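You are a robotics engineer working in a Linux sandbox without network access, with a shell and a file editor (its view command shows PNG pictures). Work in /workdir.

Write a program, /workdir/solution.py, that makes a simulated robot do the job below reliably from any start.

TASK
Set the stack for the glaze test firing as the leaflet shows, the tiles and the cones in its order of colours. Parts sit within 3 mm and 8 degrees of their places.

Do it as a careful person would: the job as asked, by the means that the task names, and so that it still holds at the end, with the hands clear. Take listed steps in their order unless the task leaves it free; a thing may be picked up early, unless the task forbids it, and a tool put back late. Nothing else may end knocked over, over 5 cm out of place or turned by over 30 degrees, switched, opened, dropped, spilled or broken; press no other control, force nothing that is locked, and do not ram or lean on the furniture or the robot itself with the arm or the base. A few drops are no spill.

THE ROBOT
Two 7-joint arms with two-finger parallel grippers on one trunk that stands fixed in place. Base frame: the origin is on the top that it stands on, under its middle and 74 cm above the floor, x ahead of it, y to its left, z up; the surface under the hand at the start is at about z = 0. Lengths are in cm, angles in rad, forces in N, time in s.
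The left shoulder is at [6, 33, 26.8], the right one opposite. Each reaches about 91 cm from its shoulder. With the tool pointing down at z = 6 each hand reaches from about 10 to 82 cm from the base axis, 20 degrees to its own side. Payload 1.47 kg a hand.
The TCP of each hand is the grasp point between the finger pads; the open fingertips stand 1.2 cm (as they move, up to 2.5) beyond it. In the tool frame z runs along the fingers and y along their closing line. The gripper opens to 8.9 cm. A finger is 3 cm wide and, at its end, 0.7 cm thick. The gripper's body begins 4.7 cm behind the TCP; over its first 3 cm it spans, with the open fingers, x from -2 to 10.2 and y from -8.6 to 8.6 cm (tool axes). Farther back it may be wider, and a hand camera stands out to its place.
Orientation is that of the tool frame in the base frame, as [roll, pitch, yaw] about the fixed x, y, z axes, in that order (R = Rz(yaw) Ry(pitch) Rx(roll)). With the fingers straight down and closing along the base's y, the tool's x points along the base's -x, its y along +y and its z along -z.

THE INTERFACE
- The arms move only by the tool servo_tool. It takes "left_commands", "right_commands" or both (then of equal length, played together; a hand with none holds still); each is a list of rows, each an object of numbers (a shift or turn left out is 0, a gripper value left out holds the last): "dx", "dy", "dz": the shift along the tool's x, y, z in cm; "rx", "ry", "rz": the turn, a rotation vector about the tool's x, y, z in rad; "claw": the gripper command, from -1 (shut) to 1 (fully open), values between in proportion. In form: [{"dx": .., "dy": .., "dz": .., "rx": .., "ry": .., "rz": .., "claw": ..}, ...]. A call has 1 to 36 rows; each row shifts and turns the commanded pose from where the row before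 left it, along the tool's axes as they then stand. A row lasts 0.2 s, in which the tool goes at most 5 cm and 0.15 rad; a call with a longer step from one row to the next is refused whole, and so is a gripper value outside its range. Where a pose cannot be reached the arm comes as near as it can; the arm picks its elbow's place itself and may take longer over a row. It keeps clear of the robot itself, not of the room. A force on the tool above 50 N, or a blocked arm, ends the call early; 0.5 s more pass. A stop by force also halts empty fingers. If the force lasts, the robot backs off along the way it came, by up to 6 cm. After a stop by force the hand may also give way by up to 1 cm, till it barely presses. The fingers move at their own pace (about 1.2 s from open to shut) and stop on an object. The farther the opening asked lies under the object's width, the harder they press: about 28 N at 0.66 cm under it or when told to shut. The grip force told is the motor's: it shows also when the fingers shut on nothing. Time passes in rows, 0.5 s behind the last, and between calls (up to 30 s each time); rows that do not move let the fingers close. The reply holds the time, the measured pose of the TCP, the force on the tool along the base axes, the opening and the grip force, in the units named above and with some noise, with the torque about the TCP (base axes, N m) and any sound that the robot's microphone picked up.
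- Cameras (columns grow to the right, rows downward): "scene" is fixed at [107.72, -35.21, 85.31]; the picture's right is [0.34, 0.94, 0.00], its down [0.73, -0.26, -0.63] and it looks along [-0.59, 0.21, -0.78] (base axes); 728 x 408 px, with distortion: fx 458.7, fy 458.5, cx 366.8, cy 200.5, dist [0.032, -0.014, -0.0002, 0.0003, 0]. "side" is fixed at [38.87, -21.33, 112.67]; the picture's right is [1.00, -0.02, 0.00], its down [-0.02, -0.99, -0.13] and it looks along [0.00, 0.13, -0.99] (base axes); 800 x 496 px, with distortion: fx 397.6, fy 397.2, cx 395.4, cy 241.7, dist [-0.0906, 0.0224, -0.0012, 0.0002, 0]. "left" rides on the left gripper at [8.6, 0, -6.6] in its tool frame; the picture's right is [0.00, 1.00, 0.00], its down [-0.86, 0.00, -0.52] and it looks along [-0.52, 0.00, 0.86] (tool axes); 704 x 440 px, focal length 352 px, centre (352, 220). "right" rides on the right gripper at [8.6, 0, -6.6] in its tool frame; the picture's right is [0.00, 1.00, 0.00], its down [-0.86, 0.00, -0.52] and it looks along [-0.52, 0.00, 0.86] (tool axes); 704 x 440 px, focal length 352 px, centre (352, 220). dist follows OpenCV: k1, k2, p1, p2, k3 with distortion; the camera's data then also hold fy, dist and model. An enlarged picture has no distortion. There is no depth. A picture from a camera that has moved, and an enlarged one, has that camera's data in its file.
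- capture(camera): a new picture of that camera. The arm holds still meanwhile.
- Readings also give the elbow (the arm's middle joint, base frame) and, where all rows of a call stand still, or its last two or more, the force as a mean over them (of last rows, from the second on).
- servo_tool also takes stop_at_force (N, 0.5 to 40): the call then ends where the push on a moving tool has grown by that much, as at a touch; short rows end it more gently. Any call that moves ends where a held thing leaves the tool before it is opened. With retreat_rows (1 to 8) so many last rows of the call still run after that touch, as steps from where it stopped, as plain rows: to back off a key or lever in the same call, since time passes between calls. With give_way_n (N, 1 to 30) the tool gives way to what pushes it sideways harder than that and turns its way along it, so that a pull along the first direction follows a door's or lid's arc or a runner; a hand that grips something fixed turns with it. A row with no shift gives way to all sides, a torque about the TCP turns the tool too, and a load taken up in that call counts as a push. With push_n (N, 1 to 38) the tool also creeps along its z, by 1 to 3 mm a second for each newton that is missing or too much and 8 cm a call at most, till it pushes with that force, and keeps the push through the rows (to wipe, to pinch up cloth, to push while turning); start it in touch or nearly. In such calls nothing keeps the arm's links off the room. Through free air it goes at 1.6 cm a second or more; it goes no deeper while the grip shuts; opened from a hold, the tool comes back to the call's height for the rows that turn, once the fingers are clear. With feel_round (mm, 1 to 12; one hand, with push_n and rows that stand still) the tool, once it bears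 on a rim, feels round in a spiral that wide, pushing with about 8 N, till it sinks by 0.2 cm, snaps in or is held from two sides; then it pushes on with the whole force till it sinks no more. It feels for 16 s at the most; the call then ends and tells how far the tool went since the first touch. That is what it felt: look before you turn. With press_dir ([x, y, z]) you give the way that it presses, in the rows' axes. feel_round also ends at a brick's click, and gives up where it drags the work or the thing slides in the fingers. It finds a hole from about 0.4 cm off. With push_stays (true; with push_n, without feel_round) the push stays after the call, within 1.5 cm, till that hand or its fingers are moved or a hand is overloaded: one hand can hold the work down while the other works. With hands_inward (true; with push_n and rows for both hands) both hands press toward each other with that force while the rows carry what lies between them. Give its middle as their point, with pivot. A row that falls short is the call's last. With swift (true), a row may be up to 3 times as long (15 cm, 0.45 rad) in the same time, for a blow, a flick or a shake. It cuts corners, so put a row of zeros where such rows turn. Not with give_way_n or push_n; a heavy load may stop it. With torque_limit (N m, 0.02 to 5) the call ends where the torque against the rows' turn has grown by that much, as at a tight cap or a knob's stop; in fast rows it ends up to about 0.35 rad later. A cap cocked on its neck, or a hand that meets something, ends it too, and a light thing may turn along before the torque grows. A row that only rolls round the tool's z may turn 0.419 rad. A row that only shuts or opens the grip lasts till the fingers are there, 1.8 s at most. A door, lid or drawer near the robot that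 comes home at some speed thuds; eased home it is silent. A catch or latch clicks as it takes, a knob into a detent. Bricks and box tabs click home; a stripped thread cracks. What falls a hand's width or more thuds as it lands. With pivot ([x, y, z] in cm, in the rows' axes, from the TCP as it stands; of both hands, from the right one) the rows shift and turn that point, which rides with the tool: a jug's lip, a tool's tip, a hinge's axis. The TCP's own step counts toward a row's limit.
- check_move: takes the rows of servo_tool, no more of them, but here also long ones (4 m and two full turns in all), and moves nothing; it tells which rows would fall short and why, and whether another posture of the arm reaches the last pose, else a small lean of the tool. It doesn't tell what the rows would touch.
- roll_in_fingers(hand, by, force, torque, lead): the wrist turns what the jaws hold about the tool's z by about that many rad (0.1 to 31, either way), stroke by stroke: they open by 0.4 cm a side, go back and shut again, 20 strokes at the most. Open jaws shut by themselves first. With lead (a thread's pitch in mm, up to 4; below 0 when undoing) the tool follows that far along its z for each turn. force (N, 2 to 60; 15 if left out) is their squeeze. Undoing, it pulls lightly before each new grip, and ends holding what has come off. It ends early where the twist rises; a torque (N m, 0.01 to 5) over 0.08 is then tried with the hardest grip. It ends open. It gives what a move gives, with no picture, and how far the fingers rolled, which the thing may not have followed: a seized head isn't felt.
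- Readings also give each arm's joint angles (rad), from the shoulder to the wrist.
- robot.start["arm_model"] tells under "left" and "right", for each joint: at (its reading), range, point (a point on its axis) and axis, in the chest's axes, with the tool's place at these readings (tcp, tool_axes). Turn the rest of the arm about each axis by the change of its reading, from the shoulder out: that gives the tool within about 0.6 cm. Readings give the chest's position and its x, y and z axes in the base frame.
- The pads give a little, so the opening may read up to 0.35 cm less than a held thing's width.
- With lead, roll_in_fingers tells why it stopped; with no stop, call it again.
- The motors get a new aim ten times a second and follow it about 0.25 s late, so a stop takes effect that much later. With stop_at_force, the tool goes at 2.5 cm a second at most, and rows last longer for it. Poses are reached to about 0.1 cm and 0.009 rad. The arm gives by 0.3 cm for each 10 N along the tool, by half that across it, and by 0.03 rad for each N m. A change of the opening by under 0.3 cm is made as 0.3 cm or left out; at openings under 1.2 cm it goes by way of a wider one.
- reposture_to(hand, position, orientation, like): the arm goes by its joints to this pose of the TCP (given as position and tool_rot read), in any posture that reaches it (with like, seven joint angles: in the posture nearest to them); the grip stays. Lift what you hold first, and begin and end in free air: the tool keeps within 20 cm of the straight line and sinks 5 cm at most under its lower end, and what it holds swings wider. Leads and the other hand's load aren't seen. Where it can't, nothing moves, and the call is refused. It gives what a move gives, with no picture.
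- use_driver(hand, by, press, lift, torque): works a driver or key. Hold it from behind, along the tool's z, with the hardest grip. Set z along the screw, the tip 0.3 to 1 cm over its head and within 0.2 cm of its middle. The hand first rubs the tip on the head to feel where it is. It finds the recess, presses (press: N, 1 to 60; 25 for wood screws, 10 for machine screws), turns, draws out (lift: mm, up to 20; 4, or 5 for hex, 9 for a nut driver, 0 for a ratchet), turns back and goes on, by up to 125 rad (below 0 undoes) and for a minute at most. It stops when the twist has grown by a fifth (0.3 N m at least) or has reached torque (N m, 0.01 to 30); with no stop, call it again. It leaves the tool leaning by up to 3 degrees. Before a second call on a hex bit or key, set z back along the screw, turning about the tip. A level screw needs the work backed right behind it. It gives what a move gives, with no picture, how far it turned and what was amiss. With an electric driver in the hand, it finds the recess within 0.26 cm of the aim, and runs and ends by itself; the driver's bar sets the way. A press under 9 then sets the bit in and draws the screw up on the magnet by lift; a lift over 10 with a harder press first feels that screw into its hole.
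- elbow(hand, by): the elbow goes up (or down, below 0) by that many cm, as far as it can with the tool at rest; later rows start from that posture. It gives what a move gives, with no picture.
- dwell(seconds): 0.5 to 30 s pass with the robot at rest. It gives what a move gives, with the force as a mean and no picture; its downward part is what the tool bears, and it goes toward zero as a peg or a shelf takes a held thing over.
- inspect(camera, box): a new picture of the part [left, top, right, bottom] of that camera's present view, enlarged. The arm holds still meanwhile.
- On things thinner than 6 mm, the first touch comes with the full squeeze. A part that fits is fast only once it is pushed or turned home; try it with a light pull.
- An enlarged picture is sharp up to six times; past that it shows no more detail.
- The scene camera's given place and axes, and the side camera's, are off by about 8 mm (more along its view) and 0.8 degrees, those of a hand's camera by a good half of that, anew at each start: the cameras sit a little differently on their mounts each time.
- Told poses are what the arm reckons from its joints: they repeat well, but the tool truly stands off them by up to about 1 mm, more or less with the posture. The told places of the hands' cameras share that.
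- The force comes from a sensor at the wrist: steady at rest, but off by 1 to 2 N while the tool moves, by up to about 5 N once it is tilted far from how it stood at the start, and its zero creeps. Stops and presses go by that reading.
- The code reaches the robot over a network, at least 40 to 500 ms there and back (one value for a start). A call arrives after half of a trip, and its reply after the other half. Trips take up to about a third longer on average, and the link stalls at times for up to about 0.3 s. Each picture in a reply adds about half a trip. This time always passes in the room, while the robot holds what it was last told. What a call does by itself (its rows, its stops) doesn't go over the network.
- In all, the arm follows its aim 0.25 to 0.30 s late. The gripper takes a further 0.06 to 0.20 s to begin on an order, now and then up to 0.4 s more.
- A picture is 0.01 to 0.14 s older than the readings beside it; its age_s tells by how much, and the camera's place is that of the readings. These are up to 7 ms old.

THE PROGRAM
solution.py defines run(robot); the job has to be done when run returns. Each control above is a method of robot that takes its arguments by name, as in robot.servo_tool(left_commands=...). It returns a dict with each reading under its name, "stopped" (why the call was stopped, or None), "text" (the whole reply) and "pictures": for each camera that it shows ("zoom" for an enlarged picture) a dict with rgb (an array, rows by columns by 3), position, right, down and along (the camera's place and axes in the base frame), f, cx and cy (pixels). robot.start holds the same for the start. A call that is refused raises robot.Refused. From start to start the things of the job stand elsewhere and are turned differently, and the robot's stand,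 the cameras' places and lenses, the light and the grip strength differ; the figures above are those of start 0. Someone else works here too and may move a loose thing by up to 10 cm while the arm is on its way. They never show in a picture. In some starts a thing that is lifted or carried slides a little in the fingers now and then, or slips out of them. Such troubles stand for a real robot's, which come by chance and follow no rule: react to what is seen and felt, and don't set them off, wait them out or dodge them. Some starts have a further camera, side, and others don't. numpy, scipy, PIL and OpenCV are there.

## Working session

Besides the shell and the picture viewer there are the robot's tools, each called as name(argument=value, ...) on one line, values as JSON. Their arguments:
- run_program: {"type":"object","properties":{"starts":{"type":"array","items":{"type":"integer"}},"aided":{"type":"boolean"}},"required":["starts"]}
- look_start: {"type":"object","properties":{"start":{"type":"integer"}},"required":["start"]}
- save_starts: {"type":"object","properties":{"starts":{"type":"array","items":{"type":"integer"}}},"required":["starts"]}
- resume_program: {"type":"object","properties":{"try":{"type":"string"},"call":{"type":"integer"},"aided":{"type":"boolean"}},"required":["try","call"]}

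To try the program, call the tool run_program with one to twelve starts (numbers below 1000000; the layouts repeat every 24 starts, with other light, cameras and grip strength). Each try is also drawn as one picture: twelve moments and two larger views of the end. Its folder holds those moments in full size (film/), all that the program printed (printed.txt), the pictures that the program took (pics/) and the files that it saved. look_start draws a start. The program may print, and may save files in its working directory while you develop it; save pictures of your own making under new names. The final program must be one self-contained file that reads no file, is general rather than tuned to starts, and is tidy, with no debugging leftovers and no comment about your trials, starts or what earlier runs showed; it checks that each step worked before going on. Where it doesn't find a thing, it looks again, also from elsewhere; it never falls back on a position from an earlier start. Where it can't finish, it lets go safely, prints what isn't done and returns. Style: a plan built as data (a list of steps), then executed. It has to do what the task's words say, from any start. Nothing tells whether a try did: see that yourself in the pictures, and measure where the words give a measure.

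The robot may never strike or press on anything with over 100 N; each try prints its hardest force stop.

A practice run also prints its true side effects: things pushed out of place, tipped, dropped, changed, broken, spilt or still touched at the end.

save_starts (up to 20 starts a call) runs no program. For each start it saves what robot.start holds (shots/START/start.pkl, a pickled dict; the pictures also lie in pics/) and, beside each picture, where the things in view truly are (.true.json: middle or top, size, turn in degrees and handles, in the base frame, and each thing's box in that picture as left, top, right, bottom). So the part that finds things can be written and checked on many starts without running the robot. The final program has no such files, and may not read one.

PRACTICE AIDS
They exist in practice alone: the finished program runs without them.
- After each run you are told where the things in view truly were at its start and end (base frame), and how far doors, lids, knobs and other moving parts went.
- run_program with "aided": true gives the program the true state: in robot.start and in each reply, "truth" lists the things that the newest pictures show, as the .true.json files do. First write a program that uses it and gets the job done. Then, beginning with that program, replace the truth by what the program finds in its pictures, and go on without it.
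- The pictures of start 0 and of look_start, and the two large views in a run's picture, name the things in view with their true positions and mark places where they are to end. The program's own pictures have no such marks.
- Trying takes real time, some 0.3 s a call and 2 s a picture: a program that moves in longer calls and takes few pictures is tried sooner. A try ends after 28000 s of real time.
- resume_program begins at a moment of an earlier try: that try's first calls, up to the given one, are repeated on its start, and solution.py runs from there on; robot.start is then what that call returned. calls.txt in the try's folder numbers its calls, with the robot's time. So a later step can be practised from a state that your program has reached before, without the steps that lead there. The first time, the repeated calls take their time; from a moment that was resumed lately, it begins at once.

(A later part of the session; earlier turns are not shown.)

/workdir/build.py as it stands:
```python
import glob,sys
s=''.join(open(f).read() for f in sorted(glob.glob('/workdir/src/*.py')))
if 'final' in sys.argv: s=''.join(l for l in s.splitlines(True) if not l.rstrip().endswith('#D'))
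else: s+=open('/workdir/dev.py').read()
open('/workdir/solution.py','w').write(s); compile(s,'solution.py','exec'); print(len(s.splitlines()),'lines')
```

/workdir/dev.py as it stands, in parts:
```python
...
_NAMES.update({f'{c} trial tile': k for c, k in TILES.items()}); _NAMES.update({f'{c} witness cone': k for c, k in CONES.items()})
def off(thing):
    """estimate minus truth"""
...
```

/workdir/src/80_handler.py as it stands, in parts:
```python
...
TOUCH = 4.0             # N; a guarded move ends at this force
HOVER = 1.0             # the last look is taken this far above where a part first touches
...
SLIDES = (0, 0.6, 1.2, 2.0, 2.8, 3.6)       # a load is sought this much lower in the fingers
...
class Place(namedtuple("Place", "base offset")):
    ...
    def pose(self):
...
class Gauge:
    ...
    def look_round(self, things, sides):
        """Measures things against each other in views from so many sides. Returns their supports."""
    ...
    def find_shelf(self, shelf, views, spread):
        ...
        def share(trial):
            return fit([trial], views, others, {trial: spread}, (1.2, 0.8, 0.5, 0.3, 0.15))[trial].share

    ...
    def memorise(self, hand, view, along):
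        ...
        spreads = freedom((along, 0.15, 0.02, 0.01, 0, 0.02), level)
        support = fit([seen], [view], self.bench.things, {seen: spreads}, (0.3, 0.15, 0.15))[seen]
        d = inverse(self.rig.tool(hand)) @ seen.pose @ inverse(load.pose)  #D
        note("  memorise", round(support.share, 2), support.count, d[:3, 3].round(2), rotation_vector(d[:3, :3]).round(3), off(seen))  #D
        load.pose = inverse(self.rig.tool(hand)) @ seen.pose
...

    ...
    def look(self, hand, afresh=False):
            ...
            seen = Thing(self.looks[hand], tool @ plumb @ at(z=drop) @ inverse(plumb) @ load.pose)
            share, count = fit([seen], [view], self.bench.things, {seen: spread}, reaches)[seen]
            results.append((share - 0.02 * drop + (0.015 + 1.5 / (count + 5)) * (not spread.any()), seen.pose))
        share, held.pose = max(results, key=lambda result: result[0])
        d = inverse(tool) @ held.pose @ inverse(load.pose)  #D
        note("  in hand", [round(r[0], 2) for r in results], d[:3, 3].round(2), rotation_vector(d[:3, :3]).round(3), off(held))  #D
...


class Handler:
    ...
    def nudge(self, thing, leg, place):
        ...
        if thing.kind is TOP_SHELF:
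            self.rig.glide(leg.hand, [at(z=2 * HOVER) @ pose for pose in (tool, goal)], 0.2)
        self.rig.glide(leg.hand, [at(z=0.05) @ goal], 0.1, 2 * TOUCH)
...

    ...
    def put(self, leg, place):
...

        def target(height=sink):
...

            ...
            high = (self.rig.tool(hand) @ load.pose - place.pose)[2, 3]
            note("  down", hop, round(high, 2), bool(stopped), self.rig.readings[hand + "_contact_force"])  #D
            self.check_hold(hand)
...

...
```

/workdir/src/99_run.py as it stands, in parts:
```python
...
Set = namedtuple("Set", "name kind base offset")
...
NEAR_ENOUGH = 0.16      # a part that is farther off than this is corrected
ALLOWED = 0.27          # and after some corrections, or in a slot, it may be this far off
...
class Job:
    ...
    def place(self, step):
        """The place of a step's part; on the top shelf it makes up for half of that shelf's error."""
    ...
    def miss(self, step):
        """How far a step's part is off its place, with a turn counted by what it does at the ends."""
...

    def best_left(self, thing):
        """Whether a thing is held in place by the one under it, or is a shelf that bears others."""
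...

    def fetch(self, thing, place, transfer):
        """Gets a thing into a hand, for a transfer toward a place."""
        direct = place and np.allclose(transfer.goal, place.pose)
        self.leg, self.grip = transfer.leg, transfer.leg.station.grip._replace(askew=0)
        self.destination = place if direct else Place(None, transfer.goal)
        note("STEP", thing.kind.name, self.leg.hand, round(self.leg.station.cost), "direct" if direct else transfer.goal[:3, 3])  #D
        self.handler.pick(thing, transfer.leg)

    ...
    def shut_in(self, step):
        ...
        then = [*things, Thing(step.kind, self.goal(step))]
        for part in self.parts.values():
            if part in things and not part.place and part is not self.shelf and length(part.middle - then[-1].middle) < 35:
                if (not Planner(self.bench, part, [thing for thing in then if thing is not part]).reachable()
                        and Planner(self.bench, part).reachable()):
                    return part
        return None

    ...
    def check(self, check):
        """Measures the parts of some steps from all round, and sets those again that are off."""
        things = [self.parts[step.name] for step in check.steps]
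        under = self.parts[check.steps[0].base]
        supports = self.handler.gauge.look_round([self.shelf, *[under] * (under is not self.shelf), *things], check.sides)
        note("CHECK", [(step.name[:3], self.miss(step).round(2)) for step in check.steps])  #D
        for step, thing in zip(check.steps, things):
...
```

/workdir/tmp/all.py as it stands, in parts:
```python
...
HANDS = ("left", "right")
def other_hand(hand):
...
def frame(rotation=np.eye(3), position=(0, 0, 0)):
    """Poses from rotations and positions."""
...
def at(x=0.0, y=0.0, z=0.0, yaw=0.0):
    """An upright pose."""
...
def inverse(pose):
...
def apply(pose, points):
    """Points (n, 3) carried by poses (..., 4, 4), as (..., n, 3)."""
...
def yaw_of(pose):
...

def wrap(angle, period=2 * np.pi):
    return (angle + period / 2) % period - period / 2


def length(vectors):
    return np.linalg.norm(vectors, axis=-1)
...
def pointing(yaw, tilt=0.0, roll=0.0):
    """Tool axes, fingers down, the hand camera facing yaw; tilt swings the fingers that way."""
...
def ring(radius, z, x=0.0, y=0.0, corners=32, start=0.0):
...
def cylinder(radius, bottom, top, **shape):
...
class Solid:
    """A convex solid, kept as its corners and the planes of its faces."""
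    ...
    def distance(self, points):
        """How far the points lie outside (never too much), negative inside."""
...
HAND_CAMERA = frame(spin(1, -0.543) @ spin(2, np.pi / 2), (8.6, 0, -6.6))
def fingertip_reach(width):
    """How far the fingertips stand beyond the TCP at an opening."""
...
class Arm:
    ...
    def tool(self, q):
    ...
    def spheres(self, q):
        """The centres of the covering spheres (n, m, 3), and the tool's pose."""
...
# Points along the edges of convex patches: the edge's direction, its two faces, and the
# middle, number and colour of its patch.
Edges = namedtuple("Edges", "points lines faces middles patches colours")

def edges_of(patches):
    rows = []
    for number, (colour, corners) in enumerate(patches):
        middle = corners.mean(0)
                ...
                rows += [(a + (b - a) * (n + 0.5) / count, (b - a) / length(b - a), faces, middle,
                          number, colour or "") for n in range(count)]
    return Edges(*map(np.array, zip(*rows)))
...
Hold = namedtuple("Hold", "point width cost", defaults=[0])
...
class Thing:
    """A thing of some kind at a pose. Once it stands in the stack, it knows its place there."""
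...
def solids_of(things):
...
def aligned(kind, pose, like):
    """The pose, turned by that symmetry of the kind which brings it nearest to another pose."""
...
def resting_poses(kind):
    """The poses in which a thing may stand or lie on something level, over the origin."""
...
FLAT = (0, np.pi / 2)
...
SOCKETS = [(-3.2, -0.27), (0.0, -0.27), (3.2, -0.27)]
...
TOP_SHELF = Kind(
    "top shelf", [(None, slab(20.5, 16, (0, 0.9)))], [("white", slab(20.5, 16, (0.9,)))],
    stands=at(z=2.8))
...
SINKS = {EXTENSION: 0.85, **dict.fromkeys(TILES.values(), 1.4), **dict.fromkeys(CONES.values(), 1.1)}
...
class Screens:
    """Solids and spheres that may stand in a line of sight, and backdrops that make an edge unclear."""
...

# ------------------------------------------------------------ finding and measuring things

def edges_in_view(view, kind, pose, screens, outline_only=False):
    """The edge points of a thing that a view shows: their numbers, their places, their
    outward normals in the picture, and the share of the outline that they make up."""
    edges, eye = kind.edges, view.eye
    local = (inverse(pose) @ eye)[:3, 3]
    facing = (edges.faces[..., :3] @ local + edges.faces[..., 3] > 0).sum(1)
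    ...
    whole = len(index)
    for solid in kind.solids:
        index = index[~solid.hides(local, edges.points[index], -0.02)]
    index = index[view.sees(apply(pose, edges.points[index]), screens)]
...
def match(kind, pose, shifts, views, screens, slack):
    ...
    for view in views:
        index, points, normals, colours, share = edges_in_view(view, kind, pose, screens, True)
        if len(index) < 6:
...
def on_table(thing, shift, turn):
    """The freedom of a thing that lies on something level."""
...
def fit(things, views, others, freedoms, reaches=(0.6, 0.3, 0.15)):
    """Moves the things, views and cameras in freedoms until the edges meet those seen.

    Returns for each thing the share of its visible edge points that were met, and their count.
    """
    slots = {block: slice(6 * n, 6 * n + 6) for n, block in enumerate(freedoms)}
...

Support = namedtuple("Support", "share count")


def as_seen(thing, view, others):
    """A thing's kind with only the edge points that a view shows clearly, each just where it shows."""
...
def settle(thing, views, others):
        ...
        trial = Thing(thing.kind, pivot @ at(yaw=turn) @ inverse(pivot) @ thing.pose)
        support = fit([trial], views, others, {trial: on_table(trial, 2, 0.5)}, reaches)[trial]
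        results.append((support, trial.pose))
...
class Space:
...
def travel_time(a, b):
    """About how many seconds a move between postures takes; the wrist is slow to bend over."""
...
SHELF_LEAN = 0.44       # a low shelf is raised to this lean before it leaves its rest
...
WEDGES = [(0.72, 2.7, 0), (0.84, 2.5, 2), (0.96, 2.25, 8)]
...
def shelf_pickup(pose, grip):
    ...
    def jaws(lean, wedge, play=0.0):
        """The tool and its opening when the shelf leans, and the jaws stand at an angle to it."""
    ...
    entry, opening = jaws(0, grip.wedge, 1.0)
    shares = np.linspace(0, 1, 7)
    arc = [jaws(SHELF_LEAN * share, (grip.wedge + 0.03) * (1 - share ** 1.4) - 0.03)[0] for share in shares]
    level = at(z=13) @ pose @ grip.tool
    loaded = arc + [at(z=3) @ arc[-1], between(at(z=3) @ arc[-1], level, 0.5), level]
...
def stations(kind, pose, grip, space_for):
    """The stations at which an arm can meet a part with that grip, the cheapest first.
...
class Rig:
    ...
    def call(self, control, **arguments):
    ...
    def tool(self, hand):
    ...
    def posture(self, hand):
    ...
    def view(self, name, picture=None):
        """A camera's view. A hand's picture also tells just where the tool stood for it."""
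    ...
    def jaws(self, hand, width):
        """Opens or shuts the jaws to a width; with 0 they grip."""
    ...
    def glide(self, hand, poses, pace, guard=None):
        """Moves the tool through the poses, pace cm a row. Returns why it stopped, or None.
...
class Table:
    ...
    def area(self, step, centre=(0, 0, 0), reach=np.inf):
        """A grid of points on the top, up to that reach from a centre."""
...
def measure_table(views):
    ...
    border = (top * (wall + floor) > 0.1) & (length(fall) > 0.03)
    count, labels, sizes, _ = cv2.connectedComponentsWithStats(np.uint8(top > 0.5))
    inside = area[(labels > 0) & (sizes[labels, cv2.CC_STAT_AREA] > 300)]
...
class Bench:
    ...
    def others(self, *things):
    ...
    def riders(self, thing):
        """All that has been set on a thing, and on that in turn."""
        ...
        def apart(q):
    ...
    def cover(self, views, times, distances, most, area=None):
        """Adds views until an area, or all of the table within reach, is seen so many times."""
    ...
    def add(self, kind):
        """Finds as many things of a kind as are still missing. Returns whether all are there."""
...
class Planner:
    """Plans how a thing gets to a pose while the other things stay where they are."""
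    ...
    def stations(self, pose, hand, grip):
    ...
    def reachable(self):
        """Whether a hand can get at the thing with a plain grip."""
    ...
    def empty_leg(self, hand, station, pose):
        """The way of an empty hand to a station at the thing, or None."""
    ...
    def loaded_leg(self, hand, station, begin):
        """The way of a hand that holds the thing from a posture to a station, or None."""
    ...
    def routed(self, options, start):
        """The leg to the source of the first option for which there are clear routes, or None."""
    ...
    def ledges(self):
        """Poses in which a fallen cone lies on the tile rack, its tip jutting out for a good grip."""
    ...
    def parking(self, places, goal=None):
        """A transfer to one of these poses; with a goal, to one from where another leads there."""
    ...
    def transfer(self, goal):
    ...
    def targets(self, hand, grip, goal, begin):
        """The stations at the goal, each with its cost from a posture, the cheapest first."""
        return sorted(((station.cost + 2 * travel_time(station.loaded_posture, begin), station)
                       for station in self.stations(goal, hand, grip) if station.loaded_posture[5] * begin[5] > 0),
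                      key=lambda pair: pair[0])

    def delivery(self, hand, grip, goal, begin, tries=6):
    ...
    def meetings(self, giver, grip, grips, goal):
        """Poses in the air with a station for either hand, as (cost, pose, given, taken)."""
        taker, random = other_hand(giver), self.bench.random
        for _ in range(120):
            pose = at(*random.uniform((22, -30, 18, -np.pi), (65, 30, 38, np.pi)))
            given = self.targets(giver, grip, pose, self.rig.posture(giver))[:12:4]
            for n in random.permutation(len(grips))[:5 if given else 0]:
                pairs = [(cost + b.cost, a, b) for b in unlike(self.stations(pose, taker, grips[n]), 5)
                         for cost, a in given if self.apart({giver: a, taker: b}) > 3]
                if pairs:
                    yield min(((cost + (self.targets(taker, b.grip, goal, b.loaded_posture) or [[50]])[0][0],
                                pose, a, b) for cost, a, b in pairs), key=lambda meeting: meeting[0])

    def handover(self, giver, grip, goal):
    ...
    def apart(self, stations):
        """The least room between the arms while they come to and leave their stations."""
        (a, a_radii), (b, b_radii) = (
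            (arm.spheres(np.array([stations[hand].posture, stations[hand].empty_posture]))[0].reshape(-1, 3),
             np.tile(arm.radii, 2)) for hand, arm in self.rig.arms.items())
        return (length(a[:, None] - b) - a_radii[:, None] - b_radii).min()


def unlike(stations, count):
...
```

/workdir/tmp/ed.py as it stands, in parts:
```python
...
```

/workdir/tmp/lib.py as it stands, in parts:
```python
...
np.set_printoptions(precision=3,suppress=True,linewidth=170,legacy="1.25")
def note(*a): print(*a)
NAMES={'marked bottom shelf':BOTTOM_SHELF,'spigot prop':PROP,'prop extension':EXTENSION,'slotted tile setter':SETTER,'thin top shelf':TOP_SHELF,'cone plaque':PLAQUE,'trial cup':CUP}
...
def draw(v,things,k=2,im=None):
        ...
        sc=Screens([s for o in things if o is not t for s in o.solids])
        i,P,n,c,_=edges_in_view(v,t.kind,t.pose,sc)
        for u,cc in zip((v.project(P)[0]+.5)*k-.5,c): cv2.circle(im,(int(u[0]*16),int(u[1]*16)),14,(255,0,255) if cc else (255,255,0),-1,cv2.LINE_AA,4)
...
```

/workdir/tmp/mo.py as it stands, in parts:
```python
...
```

```bash
cd /workdir; grep -n "edges.patches\|\.patches" src/*.py | grep -v "kind.patches\|self.patches" ; awk 'length>104 && !/#D$/{print substr(FILENAME,5,2)":"FNR": "$0}' src/*.py
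```

```text
10:109:         return (self.planes[:, :3] @ points.reshape(-1, 3).T + self.planes[:, 3:]).max(0).reshape(points.shape[:-1])
20:91:         self.shield = Solid(np.vstack([cylinder(6.55, 0, 15, corners=16) + self.shoulder * (1, 1, 0) + (x, 0, 0)
30:39:     def __init__(self, name, pieces, marks=(), turns=2, holds=(), stands=at(), falls=(), count=1, bulk=()):
30:118:     holds=[Hold((0, 0, 3.9), 0.8)], stands=at(z=0.6), falls=[FLAT, (0, 0), (0, 1.1), (0, 2.0), (1, np.pi / 2)]) for colour in ("red", "green", "blue")}
30:131:     turns=3, holds=[Hold((0, 0.26, 2.55), 1.56), Hold((0, 0.2, 3.7), 1.35, 25)], falls=[FLAT]) for colour in ("yellow", "pink", "grey")}
30:133:     "cup", [("teal", np.vstack([ring(2.0, 0), ring(2.59, 0.94), ring(2.7, 5.5)]))], [(None, ring(2.28, 5.5))],
45:102:                 index, points, normals, colours, _ = edges_in_view(view, thing.kind, thing.pose, screens)
45:143:     index, points, normals, colours, _ = edges_in_view(view, thing.kind, thing.pose, Screens(solids_of(others)))
45:151:     edges = Edges(*(column[index] for column in kind.edges))._replace(points=apply(inverse(thing.pose), points))
45:191:     reaches = [reach for reach in (2, 1.2, 0.6, 0.3, 0.15, 0.15) if reach < max(1, thing.kind.radius / 10)]
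50:64:         shield = self.arm.shield.distance(apply(tools, self.fingers)) - 4 * self.extra[:len(self.fingers)]
55:23:         styles = [(0, *wedge) for wedge in WEDGES] + [(skew, 0, 3.4, 3 * abs(skew)) for skew in (-0.7, 0, 0.7)]
55:118:         tcp = tilted @ (grip.bite - fingertip_reach(width), 0, width / 2 - play / 5) + (edge, tool[1, 3], 0)
55:124:     arc = [jaws(SHELF_LEAN * share, (grip.wedge + 0.03) * (1 - share ** 1.4) - 0.03)[0] for share in shares]
60:99:             stopped = self.call("servo_tool", **{f"{hand}_commands": rows[n:n + 36]}, **options)["stopped"]
60:106:         return self.glide(hand, self.arms[hand].tool(np.linspace(self.posture(hand), posture, 12)[1:]), 2.5)
70:100:         centres, tools = arm.spheres(np.vstack([np.linspace(a, b, 8) for a, b in itertools.pairwise(path)]))
70:121:         eyes = frame(pointing(yaws, draw(-0.6, 0.3 + 0.7 * wider, count), draw(-0.3, 0.3, count))) @ HAND_CAMERA
70:249:             share = fit([leaning], views, self.things, {leaning: free}, (0.8, 0.6, 0.4, 0.3, 0.15, 0.15))[leaning].share
70:261:                 self.cover(views, 3 + len(views) * (reach < 20), (26, 38), 4, self.table.area(2, thing.middle, reach))
75:32:             self.known[key] = sorted((s for s in found if s.cost < grip.cost + 80), key=lambda s: s.cost)
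75:62:             starts, stops = (np.array([s.loaded_posture for s in group]) for group in (sources, targets))
75:64:             costs = (travel_time(starts[:, None], stops) + np.c_[0.6 * reach + [s.cost for s in sources]]
75:77:             leg = self.loaded_leg(hand, target, source.loaded_posture) and self.empty_leg(hand, source, start)
75:83:         options = [option for option in self.options(self.thing.pose, goal) if not option.source.grip.askew]
75:107:         poses, rests = [], [pose for pose in resting_poses(self.kind) if abs(pose[2, 2]) < 0.1] if lying else [at()]
75:110:             poses += [at(*best, self.bench.random.uniform(-np.pi, np.pi)) @ rest for rest in (rests * 2)[:2]]
75:121:         return [pose for pose in poses if any(self.stations(pose, hand, grip) for grip in self.grips[:2] for hand in HANDS)]
75:130:                 pairs.append((first[0].cost + (goal is not None and second[0].cost), place, first, second))
75:145:             return self.parking(self.ledges()) or self.parking(places()) or self.parking(places(lying=True))
75:151:                        for station in self.stations(goal, hand, grip) if station.loaded_posture[5] * begin[5] > 0),
75:169:                     yield min(((cost + (self.targets(taker, b.grip, goal, b.loaded_posture) or [[50]])[0][0],
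75:184:                 if leg and (grips is level or self.delivery(taker, taken.grip, goal, taken.loaded_posture, 2)):
75:191:             (arm.spheres(np.array([stations[hand].posture, stations[hand].empty_posture]))[0].reshape(-1, 3),
80:9: HOPS = [(0, 0), (0.2, 0), (-0.2, 0), (0.1, 0.2), (-0.1, -0.2), (0.4, 0), (-0.4, 0), (-0.1, 0.2), (0.1, -0.2)]
80:65:             support = fit([trial], views, others, {trial: on_table(trial, 0.2, 0.05)}, (0.4, 0.2, 0.15))[trial]
80:165:         trials = [(0, 0 * sliding, (0.15,))] + [(drop, sliding, (0.8, 0.5, 0.3, 0.15, 0.15)) for drop in SLIDES]
80:170:             results.append((share - 0.02 * drop + (0.015 + 1.5 / (count + 5)) * (not spread.any()), seen.pose))
80:225:         for poses, pace, guard in ((station.empty[-2:0:-1], 1.5, None), (station.empty[:1], 0.3, TOUCH + 2)):
80:266:         goal = at(*place.pose[:2, 3], pose[2, 3], yaw_of(aligned(thing.kind, place.pose, pose))) @ inverse(
80:276:         """Brings a load to just above its place; target() is the tool's pose there, as last measured."""
80:313:             stopped = self.rig.glide(hand, [aside @ target(sink + 0.4), aside @ target(-0.35)], 0.12, TOUCH)
80:332:             if length(miss) < 0.11 or self.rig.glide(hand, [at(*miss) @ self.rig.tool(hand)], 0.1, 2 * TOUCH):
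99:19:               *(Set(kind.name, kind, "plaque", at(*socket, 0.5)) for kind, socket in zip(cones, SOCKETS))]
99:38:             self.parts[name] = min(loose, key=lambda thing: length(thing.middle - self.goal(step)[:3, 3]))
99:82:         """The loose parts near a thing and its goal; first, the one that keeps a hand from bringing it there."""
99:83:         loose = [part for part in self.parts.values() if not part.place and part not in (thing, self.shelf)]
99:95:             if part in things and not part.place and part is not self.shelf and length(part.middle - then[-1].middle) < 35:
99:96:                 if (not Planner(self.bench, part, [thing for thing in then if thing is not part]).reachable()
99:147:         self.leg, self.grip, self.destination = transfer.leg, transfer.leg.station.grip, self.place(step)
99:180:                 elif self.miss(step) < (ALLOWED if nudges > 1 or self.best_left(thing) else NEAR_ENOUGH):
99:202:         supports = self.handler.gauge.look_round([self.shelf, *[under] * (under is not self.shelf), *things], check.sides)
```

```bash
cd /workdir && cp -r src /tmp/src_before_tidy && cd tmp && grep -n "fit(\[" ../src/*.py | cut -c1-60 && python - <<'E'
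from ed import *
sub('10','''        return (self.planes[:, :3] @ points.reshape(-1, 3).T + self.planes[:, 3:]).max(0).reshape(points.shape[:-1])
''','''        heights = self.planes[:, :3] @ points.reshape(-1, 3).T + self.planes[:, 3:]
        return heights.max(0).reshape(points.shape[:-1])
''')
sub('10','''def wrap(angle, period=2 * np.pi):
    return (angle + period / 2) % period - period / 2


''','')
sub('20','''        self.shield = Solid(np.vstack([cylinder(6.55, 0, 15, corners=16) + self.shoulder * (1, 1, 0) + (x, 0, 0)
                                       for x in (1.6, -5)]))
''','''        post = cylinder(6.55, 0, 15, corners=16) + self.shoulder * (1, 1, 0)
        self.shield = Solid(np.vstack([post + (1.6, 0, 0), post - (5, 0, 0)]))
''')
sub('30','''# middle, number and colour of its patch.
Edges = namedtuple("Edges", "points lines faces middles patches colours")''','''# middle and colour of its patch.
Edges = namedtuple("Edges", "points lines faces middles colours")''')
sub('30','for number, (colour, corners) in enumerate(patches):','for colour, corners in patches:')
sub('30','''                          number, colour or "") for n in range(count)]''','''                          colour or "") for n in range(count)]''')
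sub('30','''    def __init__(self, name, pieces, marks=(), turns=2, holds=(), stands=at(), falls=(), count=1, bulk=()):
        self.name, self.turns, self.holds = name, turns, holds
        self.falls = falls
        self.stands, self.count = stands, count
''','''    def __init__(self, name, pieces, marks=(), turns=2, holds=(), stands=at(), falls=(), count=1,
                 bulk=()):
        self.name, self.turns, self.holds = name, turns, holds
        self.stands, self.falls, self.count = stands, falls, count
''')
sub('30','''    holds=[Hold((0, 0, 3.9), 0.8)], stands=at(z=0.6), falls=[FLAT, (0, 0), (0, 1.1), (0, 2.0), (1, np.pi / 2)]) for colour in ("red", "green", "blue")}''',
'''    holds=[Hold((0, 0, 3.9), 0.8)], stands=at(z=0.6),
    falls=[FLAT, (0, 0), (0, 1.1), (0, 2.0), (1, np.pi / 2)]) for colour in ("red", "green", "blue")}''')
sub('30','''Hold((0, 0.2, 3.7), 1.35, 25)], falls=[FLAT]) for colour in ("yellow", "pink", "grey")}''','''Hold((0, 0.2, 3.7), 1.35, 25)],
    falls=[FLAT]) for colour in ("yellow", "pink", "grey")}''')
sub('30','''ring(2.7, 5.5)]))], [(None, ring(2.28, 5.5))],
    turns=0,''','''ring(2.7, 5.5)]))],
    [(None, ring(2.28, 5.5))], turns=0,''')
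sub('45','''                index, points, normals, colours, _ = edges_in_view(view, thing.kind, thing.pose, screens)
''','''                index, points, normals, colours, _ = edges_in_view(view, thing, screens)
''')
sub('45','''def edges_in_view(view, kind, pose, screens, outline_only=False):''','''def edges_in_view(view, thing, screens, outline_only=False):''')
sub('45','''    edges, eye = kind.edges, view.eye
''','''    edges, pose, eye = thing.kind.edges, thing.pose, view.eye
''')
sub('45','''    for solid in kind.solids:
        index = index[~solid.hides''','''    for solid in thing.kind.solids:
        index = index[~solid.hides''')
sub('45','edges_in_view(view, kind, pose, screens, True)','edges_in_view(view, Thing(kind, pose), screens, True)')
sub('45','edges_in_view(view, thing.kind, thing.pose, Screens(solids_of(others)))','edges_in_view(view, thing, Screens(solids_of(others)))')
sub('45','''    edges = Edges(*(column[index] for column in kind.edges))._replace(points=apply(inverse(thing.pose), points))
''','''    edges = Edges(apply(inverse(thing.pose), points), *(column[index] for column in kind.edges[1:]))
''')
sub('45','''    reaches = [reach for reach in (2, 1.2, 0.6, 0.3, 0.15, 0.15) if reach < max(1, thing.kind.radius / 10)]
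''','''    widest = max(1, thing.kind.radius / 10)
    reaches = [reach for reach in (2, 1.2, 0.6, 0.3, 0.15, 0.15) if reach < widest]
''')
sub('45','''Support = namedtuple("Support", "share count")


''','''def fit_one(thing, views, others, spread, reaches):
    """Fits one thing to views that stay as they are. Returns its support."""
    return fit([thing], views, others, {thing: spread}, reaches)[thing]


''')
sub('45','''def edges_in_view(''','''# The share of a thing's visible edge points that meet an edge in the pictures, and their count.
Support = namedtuple("Support", "share count")


def edges_in_view(''')
sub('45','''measuring things

# The share''','''measuring things

# The share''')
sub('45','''    """Moves the things, views and cameras in freedoms until the edges meet those seen.

    Returns for each thing the share of its visible edge points that were met, and their count.
    """''','''    """Moves the things, views and cameras in freedoms until the edges meet those seen.

    The edges are sought within each of the reaches in turn. Returns each thing's support.
    """''')
sub('45','fit([trial], views, others, {trial: on_table(trial, 2, 0.5)}, reaches)[trial]','fit_one(trial, views, others, on_table(trial, 2, 0.5), reaches)')
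sub('50','''        shield = self.arm.shield.distance(apply(tools, self.fingers)) - 4 * self.extra[:len(self.fingers)]
        room = np.hstack([room, column, shield]).min(1)
''','''        shield = self.arm.shield.distance(apply(tools, self.fingers))
        room = np.hstack([room, column, shield - 4 * self.extra[:len(self.fingers)]]).min(1)
''')
sub('55','''        styles = [(0, *wedge) for wedge in WEDGES] + [(skew, 0, 3.4, 3 * abs(skew)) for skew in (-0.7, 0, 0.7)]
''','''        styles = [(0, *wedge) for wedge in WEDGES]
        styles += [(skew, 0, 3.4, 3 * abs(skew)) for skew in (-0.7, 0, 0.7)]
''')
sub('55','''        tcp = tilted @ (grip.bite - fingertip_reach(width), 0, width / 2 - play / 5) + (edge, tool[1, 3], 0)
''','''        tcp = tilted @ (grip.bite - fingertip_reach(width), 0, width / 2 - play / 5)
        tcp += edge, tool[1, 3], 0
''')
sub('55','''    shares = np.linspace(0, 1, 7)
    arc = [jaws(SHELF_LEAN * share, (grip.wedge + 0.03) * (1 - share ** 1.4) - 0.03)[0] for share in shares]
''','''    arc = [jaws(SHELF_LEAN * share, (grip.wedge + 0.03) * (1 - share ** 1.4) - 0.03)[0]
           for share in np.linspace(0, 1, 7)]
''')
sub('60','''            stopped = self.call("servo_tool", **{f"{hand}_commands": rows[n:n + 36]}, **options)["stopped"]
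            if stopped:
                return stopped
''','''            reply = self.call("servo_tool", **{f"{hand}_commands": rows[n:n + 36]}, **options)
            if reply["stopped"]:
                return reply["stopped"]
''')
sub('60','''        return self.glide(hand, self.arms[hand].tool(np.linspace(self.posture(hand), posture, 12)[1:]), 2.5)
''','''        postures = np.linspace(self.posture(hand), posture, 12)[1:]
        return self.glide(hand, self.arms[hand].tool(postures), 2.5)
''')
sub('65','count, labels, sizes, _ = cv2','_, labels, sizes, _ = cv2')
sub('70','''        centres, tools = arm.spheres(np.vstack([np.linspace(a, b, 8) for a, b in itertools.pairwise(path)]))
''','''        q = np.vstack([np.linspace(a, b, 8) for a, b in itertools.pairwise(path)])
        centres, tools = arm.spheres(q)
''')
sub('70','''        eyes = frame(pointing(yaws, draw(-0.6, 0.3 + 0.7 * wider, count), draw(-0.3, 0.3, count))) @ HAND_CAMERA
''','''        axes = pointing(yaws, draw(-0.6, 0.3 + 0.7 * wider, count), draw(-0.3, 0.3, count))
        eyes = frame(axes) @ HAND_CAMERA
''')
sub('70','''fit([leaning], views, self.things, {leaning: free}, (0.8, 0.6, 0.4, 0.3, 0.15, 0.15))[leaning].share''','''fit_one(leaning, views, self.things, free, (0.8, 0.6, 0.4, 0.3, 0.15, 0.15)).share''')
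sub('70','''                self.cover(views, 3 + len(views) * (reach < 20), (26, 38), 4, self.table.area(2, thing.middle, reach))
''','''                area = self.table.area(2, thing.middle, reach)
                self.cover(views, 3 + len(views) * (reach < 20), (26, 38), 4, area)
''')
sub('75','''            self.known[key] = sorted((s for s in found if s.cost < grip.cost + 80), key=lambda s: s.cost)
''','''            found.sort(key=lambda station: station.cost)
            self.known[key] = [station for station in found if station.cost < grip.cost + 80]
''')
sub('75','''            starts, stops = (np.array([s.loaded_posture for s in group]) for group in (sources, targets))
''','''            starts, stops = (np.array([s.loaded_posture for s in end]) for end in (sources, targets))
''')
sub('75','''            costs = (travel_time(starts[:, None], stops) + np.c_[0.6 * reach + [s.cost for s in sources]]
                     + [t.cost for t in targets])
''','''            costs = np.add.outer(0.6 * reach + [s.cost for s in sources], [t.cost for t in targets])
            costs += travel_time(starts[:, None], stops)
''')
sub('75','''            leg = self.loaded_leg(hand, target, source.loaded_posture) and self.empty_leg(hand, source, start)
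''','''            onward = self.loaded_leg(hand, target, source.loaded_posture)
            leg = onward and self.empty_leg(hand, source, start)
''')
sub('75','''        options = [option for option in self.options(self.thing.pose, goal) if not option.source.grip.askew]
        leg = self.routed(options, self.thing.pose)
''','''        start = self.thing.pose
        options = [option for option in self.options(start, goal) if not option.source.grip.askew]
        leg = self.routed(options, start)
''')
sub('75','''        poses, rests = [], [pose for pose in resting_poses(self.kind) if abs(pose[2, 2]) < 0.1] if lying else [at()]
''','''        poses, draw = [], self.bench.random.uniform
        rests = [pose for pose in resting_poses(self.kind) if abs(pose[2, 2]) < 0.1] if lying else [at()]
''')
sub('75','at(*best, self.bench.random.uniform(-np.pi, np.pi))','at(*best, draw(-np.pi, np.pi))')
sub('75','''        return [pose for pose in poses if any(self.stations(pose, hand, grip) for grip in self.grips[:2] for hand in HANDS)]
''','''        return [pose for pose in poses
                if any(self.stations(pose, hand, grip) for grip in self.grips[:2] for hand in HANDS)]
''')
sub('75','''                pairs.append((first[0].cost + (goal is not None and second[0].cost), place, first, second))
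''','''                cost = first[0].cost + (0 if goal is None else second[0].cost)
                pairs.append((cost, place, first, second))
''')
sub('75','''            return self.parking(self.ledges()) or self.parking(places()) or self.parking(places(lying=True))
''','''            return (self.parking(self.ledges()) or self.parking(places())
                    or self.parking(places(lying=True)))
''')
sub('75','''        return sorted(((station.cost + 2 * travel_time(station.loaded_posture, begin), station)
                       for station in self.stations(goal, hand, grip) if station.loaded_posture[5] * begin[5] > 0),
                      key=lambda pair: pair[0])
''','''        pairs = [(station.cost + 2 * travel_time(station.loaded_posture, begin), station)
                 for station in self.stations(goal, hand, grip) if station.loaded_posture[5] * begin[5] > 0]
        return sorted(pairs, key=lambda pair: pair[0])
'''.replace('station.cost + 2 * travel_time(station.loaded_posture, begin), station)','s.cost + 2 * travel_time(s.loaded_posture, begin), s)').replace('for station in self.stations(goal, hand, grip) if station.','for s in self.stations(goal, hand, grip) if s.'))
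sub('75','''        taker, random = other_hand(giver), self.bench.random
        for _ in range(120):''','''        taker, random = other_hand(giver), self.bench.random

        def onward(taken):
            targets = self.targets(taker, taken.grip, goal, taken.loaded_posture)
            return targets[0][0] if targets else 50

        for _ in range(120):''')
sub('75','''                pairs = [(cost + b.cost, a, b) for b in unlike(self.stations(pose, taker, grips[n]), 5)
                         for cost, a in given if self.apart({giver: a, taker: b}) > 3]
                if pairs:
                    yield min(((cost + (self.targets(taker, b.grip, goal, b.loaded_posture) or [[50]])[0][0],
                                pose, a, b) for cost, a, b in pairs), key=lambda meeting: meeting[0])
''','''                meetings = [(cost + b.cost + onward(b), pose, a, b)
                            for b in unlike(self.stations(pose, taker, grips[n]), 5)
                            for cost, a in given if self.apart({giver: a, taker: b}) > 3]
                if meetings:
                    yield min(meetings, key=lambda meeting: meeting[0])
''')
sub('75','''                if leg and (grips is level or self.delivery(taker, taken.grip, goal, taken.loaded_posture, 2)):
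''','''                if leg and (grips is level
                            or self.delivery(taker, taken.grip, goal, taken.loaded_posture, 2)):
''')
sub('75','''        (a, a_radii), (b, b_radii) = (
            (arm.spheres(np.array([stations[hand].posture, stations[hand].empty_posture]))[0].reshape(-1, 3),
             np.tile(arm.radii, 2)) for hand, arm in self.rig.arms.items())
        return (length(a[:, None] - b) - a_radii[:, None] - b_radii).min()
''','''        a, b = (arm.spheres(np.array([stations[hand].posture, stations[hand].empty_posture]))[0]
                for hand, arm in self.rig.arms.items())
        radii = np.add.outer(*(arm.radii for arm in self.rig.arms.values()))
        return (length(a[:, None, :, None] - b[:, None]) - radii).min()
''')
sub('80','''(0.4, 0), (-0.4, 0), (-0.1, 0.2), (0.1, -0.2)]''','''(0.4, 0), (-0.4, 0),
        (-0.1, 0.2), (0.1, -0.2), (0.6, 0), (-0.6, 0)]''')
sub('80','fit([trial], views, others, {trial: on_table(trial, 0.2, 0.05)}, (0.4, 0.2, 0.15))[trial]','fit_one(trial, views, others, on_table(trial, 0.2, 0.05), (0.4, 0.2, 0.15))')
sub('80','fit([trial], views, others, {trial: spread}, (1.2, 0.8, 0.5, 0.3, 0.15))[trial].share','fit_one(trial, views, others, spread, (1.2, 0.8, 0.5, 0.3, 0.15)).share')
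sub('80','''        support = fit([seen], [view], self.bench.things, {seen: spreads}, (0.3, 0.15, 0.15))[seen]
''','''        fit_one(seen, [view], self.bench.things, spreads, (0.3, 0.15, 0.15))
''')
sub('80','note("  memorise", round(support.share, 2), support.count, ','note("  memorise", ')
sub('80','''        trials = [(0, 0 * sliding, (0.15,))] + [(drop, sliding, (0.8, 0.5, 0.3, 0.15, 0.15)) for drop in SLIDES]
''','''        trials = [(0, 0 * sliding, (0.15,))]
        trials += [(drop, sliding, (0.8, 0.5, 0.3, 0.15, 0.15)) for drop in SLIDES]
''')
sub('80','''            share, count = fit([seen], [view], self.bench.things, {seen: spread}, reaches)[seen]
            results.append((share - 0.02 * drop + (0.015 + 1.5 / (count + 5)) * (not spread.any()), seen.pose))
        share, held.pose = max(results, key=lambda result: result[0])
''','''            share, count = fit_one(seen, [view], self.bench.things, spread, reaches)
            prior = -0.02 * drop if spread.any() else 0.015 + 1.5 / (count + 5)
            results.append((share + prior, seen.pose))
        held.pose = max(results, key=lambda result: result[0])[1]
''')
sub('80','''        for poses, pace, guard in ((station.empty[-2:0:-1], 1.5, None), (station.empty[:1], 0.3, TOUCH + 2)):
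''','''        stages = (station.empty[-2:0:-1], 1.5, None), (station.empty[:1], 0.3, TOUCH + 2)
        for poses, pace, guard in stages:
''')
sub('80','''        goal = at(*place.pose[:2, 3], pose[2, 3], yaw_of(aligned(thing.kind, place.pose, pose))) @ inverse(
            at(*pose[:3, 3], yaw_of(pose))) @ tool
''','''        wanted = at(*place.pose[:2, 3], pose[2, 3], yaw_of(aligned(thing.kind, place.pose, pose)))
        goal = wanted @ inverse(at(*pose[:3, 3], yaw_of(pose))) @ tool
''')
sub('80','''[at(z=2 * HOVER) @ pose for pose in (tool, goal)]''','''at(z=2 * HOVER) @ [tool, goal]''')
sub('80','''"""Brings a load to just above its place; target() is the tool's pose there, as last measured."""''','''"""Brings a load to just above its place; target() gives the tool's pose there."""''')
sub('80','''            stopped = self.rig.glide(hand, [aside @ target(sink + 0.4), aside @ target(-0.35)], 0.12, TOUCH)
''','''            self.rig.glide(hand, aside @ [target(sink + 0.4), target(-0.35)], 0.12, TOUCH)
''')
sub('80','round(high, 2), bool(stopped), ','round(high, 2), bool(self.rig.readings["stopped"]), ')
sub('80','''            if length(miss) < 0.11 or self.rig.glide(hand, [at(*miss) @ self.rig.tool(hand)], 0.1, 2 * TOUCH):
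''','''            goal = at(*miss) @ self.rig.tool(hand)
            if length(miss) < 0.11 or self.rig.glide(hand, [goal], 0.1, 2 * TOUCH):
''')
sub('99','''              *(Set(kind.name, kind, "plaque", at(*socket, 0.5)) for kind, socket in zip(cones, SOCKETS))]''','''              *(Set(kind.name, kind, "plaque", at(*hole, 0.5)) for kind, hole in zip(cones, SOCKETS))]''')
sub('99','''            self.parts[name] = min(loose, key=lambda thing: length(thing.middle - self.goal(step)[:3, 3]))
''','''            distances = length([thing.middle for thing in loose] - self.goal(step)[:3, 3])
            self.parts[name] = loose[distances.argmin()]
''')
sub('99','''    def fetch(self, thing, place, transfer):''','''    def loose_parts(self):
        """The parts that are not in the stack yet."""
        return [part for part in self.parts.values() if not part.place and part is not self.shelf]

    def fetch(self, thing, place, transfer):''')
sub('99','''        """The loose parts near a thing and its goal; first, the one that keeps a hand from bringing it there."""
        loose = [part for part in self.parts.values() if not part.place and part not in (thing, self.shelf)]
''','''        """The loose parts near a thing and its goal, beginning with the one that blocks its way."""
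        loose = [part for part in self.loose_parts() if part is not thing]
''')
sub('99','''        for part in self.parts.values():
            if part in things and not part.place and part is not self.shelf and length(part.middle - then[-1].middle) < 35:
                if (not Planner(self.bench, part, [thing for thing in then if thing is not part]).reachable()
                        and Planner(self.bench, part).reachable()):
                    return part
''','''        for part in self.loose_parts():
            if part in things and length(part.middle - then[-1].middle) < 35:
                later = Planner(self.bench, part, [thing for thing in then if thing is not part])
                if not later.reachable() and Planner(self.bench, part).reachable():
                    return part
''')
sub('99','''        self.leg, self.grip, self.destination = transfer.leg, transfer.leg.station.grip, self.place(step)
''','''        self.leg, self.grip = transfer.leg, transfer.leg.station.grip
        self.destination = self.place(step)
''')
sub('99','''                elif self.miss(step) < (ALLOWED if nudges > 1 or self.best_left(thing) else NEAR_ENOUGH):
''','''                elif self.miss(step) < self.tolerance(thing, nudges):
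''')
between('99','''    def best_left(self, thing):''','''    def loose_parts''','''    def tolerance(self, thing, nudges):
        """How far off a part may stay; more if it is held in place by its base, or bears others."""
        laden = thing.kind is TOP_SHELF and self.bench.riders(thing)
        return ALLOWED if nudges > 1 or thing.kind in SINKS or laden else NEAR_ENOUGH

''')
sub('99','''        under = self.parts[check.steps[0].base]
        supports = self.handler.gauge.look_round([self.shelf, *[under] * (under is not self.shelf), *things], check.sides)
''','''        bases = dict.fromkeys([self.shelf, self.parts[check.steps[0].base]])
        supports = self.handler.gauge.look_round([*bases, *things], check.sides)
''')
E
cd /workdir; sed -i 's/^def off(thing):/def wrap(angle, period=2 * np.pi): return (angle + period \/ 2) % period - period \/ 2\ndef off(thing):/' dev.py; sed -i 's/^def note(\*a): print(\*a)/def note(*a): print(*a)\ndef wrap(angle, period=2 * np.pi): return (angle + period \/ 2) % period - period \/ 2/; s/edges_in_view(v,t.kind,t.pose,sc)/edges_in_view(v,t,sc)/' tmp/lib.py; grep -n "edges_in_view\|best_left" src/*.py | cut -c1-140; python build.py;  awk 'length>104 && !/#D$/{print substr(FILENAME,5,2)":"FNR": "$0}' src/*.py; ls tmp/*.py | tr '\n' ' '
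```

```text
../src/45_fit.py:194:        support = fit([trial], views, o
../src/70_bench.py:249:            share = fit([leaning], vi
../src/70_bench.py:287:        fit([shelf], views, self.thin
../src/70_bench.py:289:        support = fit([shelf], views,
../src/80_handler.py:65:            support = fit([trial], v
../src/80_handler.py:125:            return fit([trial], vie
../src/80_handler.py:149:        support = fit([seen], [view
../src/80_handler.py:169:            share, count = fit([see
src/45_fit.py:7:def edges_in_view(view, thing, screens, outline_only=False):
src/45_fit.py:35:        index, points, normals, colours, share = edges_in_view(view, Thing(kind, pose), screens, True)
src/45_fit.py:106:                index, points, normals, colours, _ = edges_in_view(view, thing, screens)
src/45_fit.py:149:    index, points, normals, colours, _ = edges_in_view(view, thing, Screens(solids_of(others)))
2781 lines
75:111:         rests = [pose for pose in resting_poses(self.kind) if abs(pose[2, 2]) < 0.1] if lying else [at()]
tmp/all.py tmp/base.py tmp/body.py tmp/e1.py tmp/e1_.py tmp/e2.py tmp/e3.py tmp/e4.py tmp/ed.py tmp/ev.py tmp/fin.py tmp/fin2.py tmp/lib.py tmp/m1.py tmp/m2.py tmp/m3.py tmp/map.py tmp/mk.py tmp/mkprobe.py tmp/mo.py tmp/mont.py tmp/p.py tmp/p1.py tmp/p2.py tmp/p_col.py tmp/p_cone.py tmp/probe.py tmp/shape.py tmp/t1.py tmp/t10.py tmp/t11.py tmp/t12.py tmp/t13.py tmp/t14.py tmp/t15.py tmp/t16.py tmp/t17.py tmp/t18.py tmp/t19.py tmp/t2.py tmp/t20.py tmp/t21.py tmp/t22.py tmp/t23.py tmp/t24.py tmp/t25.py tmp/t26.py tmp/t27.py tmp/t28.py tmp/t29.py tmp/t3.py tmp/t30.py tmp/t31.py tmp/t32.py tmp/t33.py tmp/t34.py tmp/t35.py tmp/t36.py tmp/t37.py tmp/t38.py tmp/t39.py tmp/t4.py tmp/t40.py tmp/t41.py tmp/t42.py tmp/t43.py tmp/t44.py tmp/t45.py tmp/t46.py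 tmp/t47.py tmp/t48.py tmp/t49.py tmp/t5.py tmp/t50.py tmp/t51.py tmp/t52.py tmp/t53.py tmp/t54.py tmp/t55.py tmp/t56.py tmp/t57.py tmp/t58.py tmp/t59.py tmp/t6.py tmp/t60.py tmp/t61.py tmp/t62.py tmp/t63.py tmp/t64.py tmp/t65.py tmp/t66.py tmp/t67.py tmp/t7.py tmp/t70.py tmp/t71.py tmp/t8.py tmp/t9.py tmp/tr.py # NOTES (keep updated)
```

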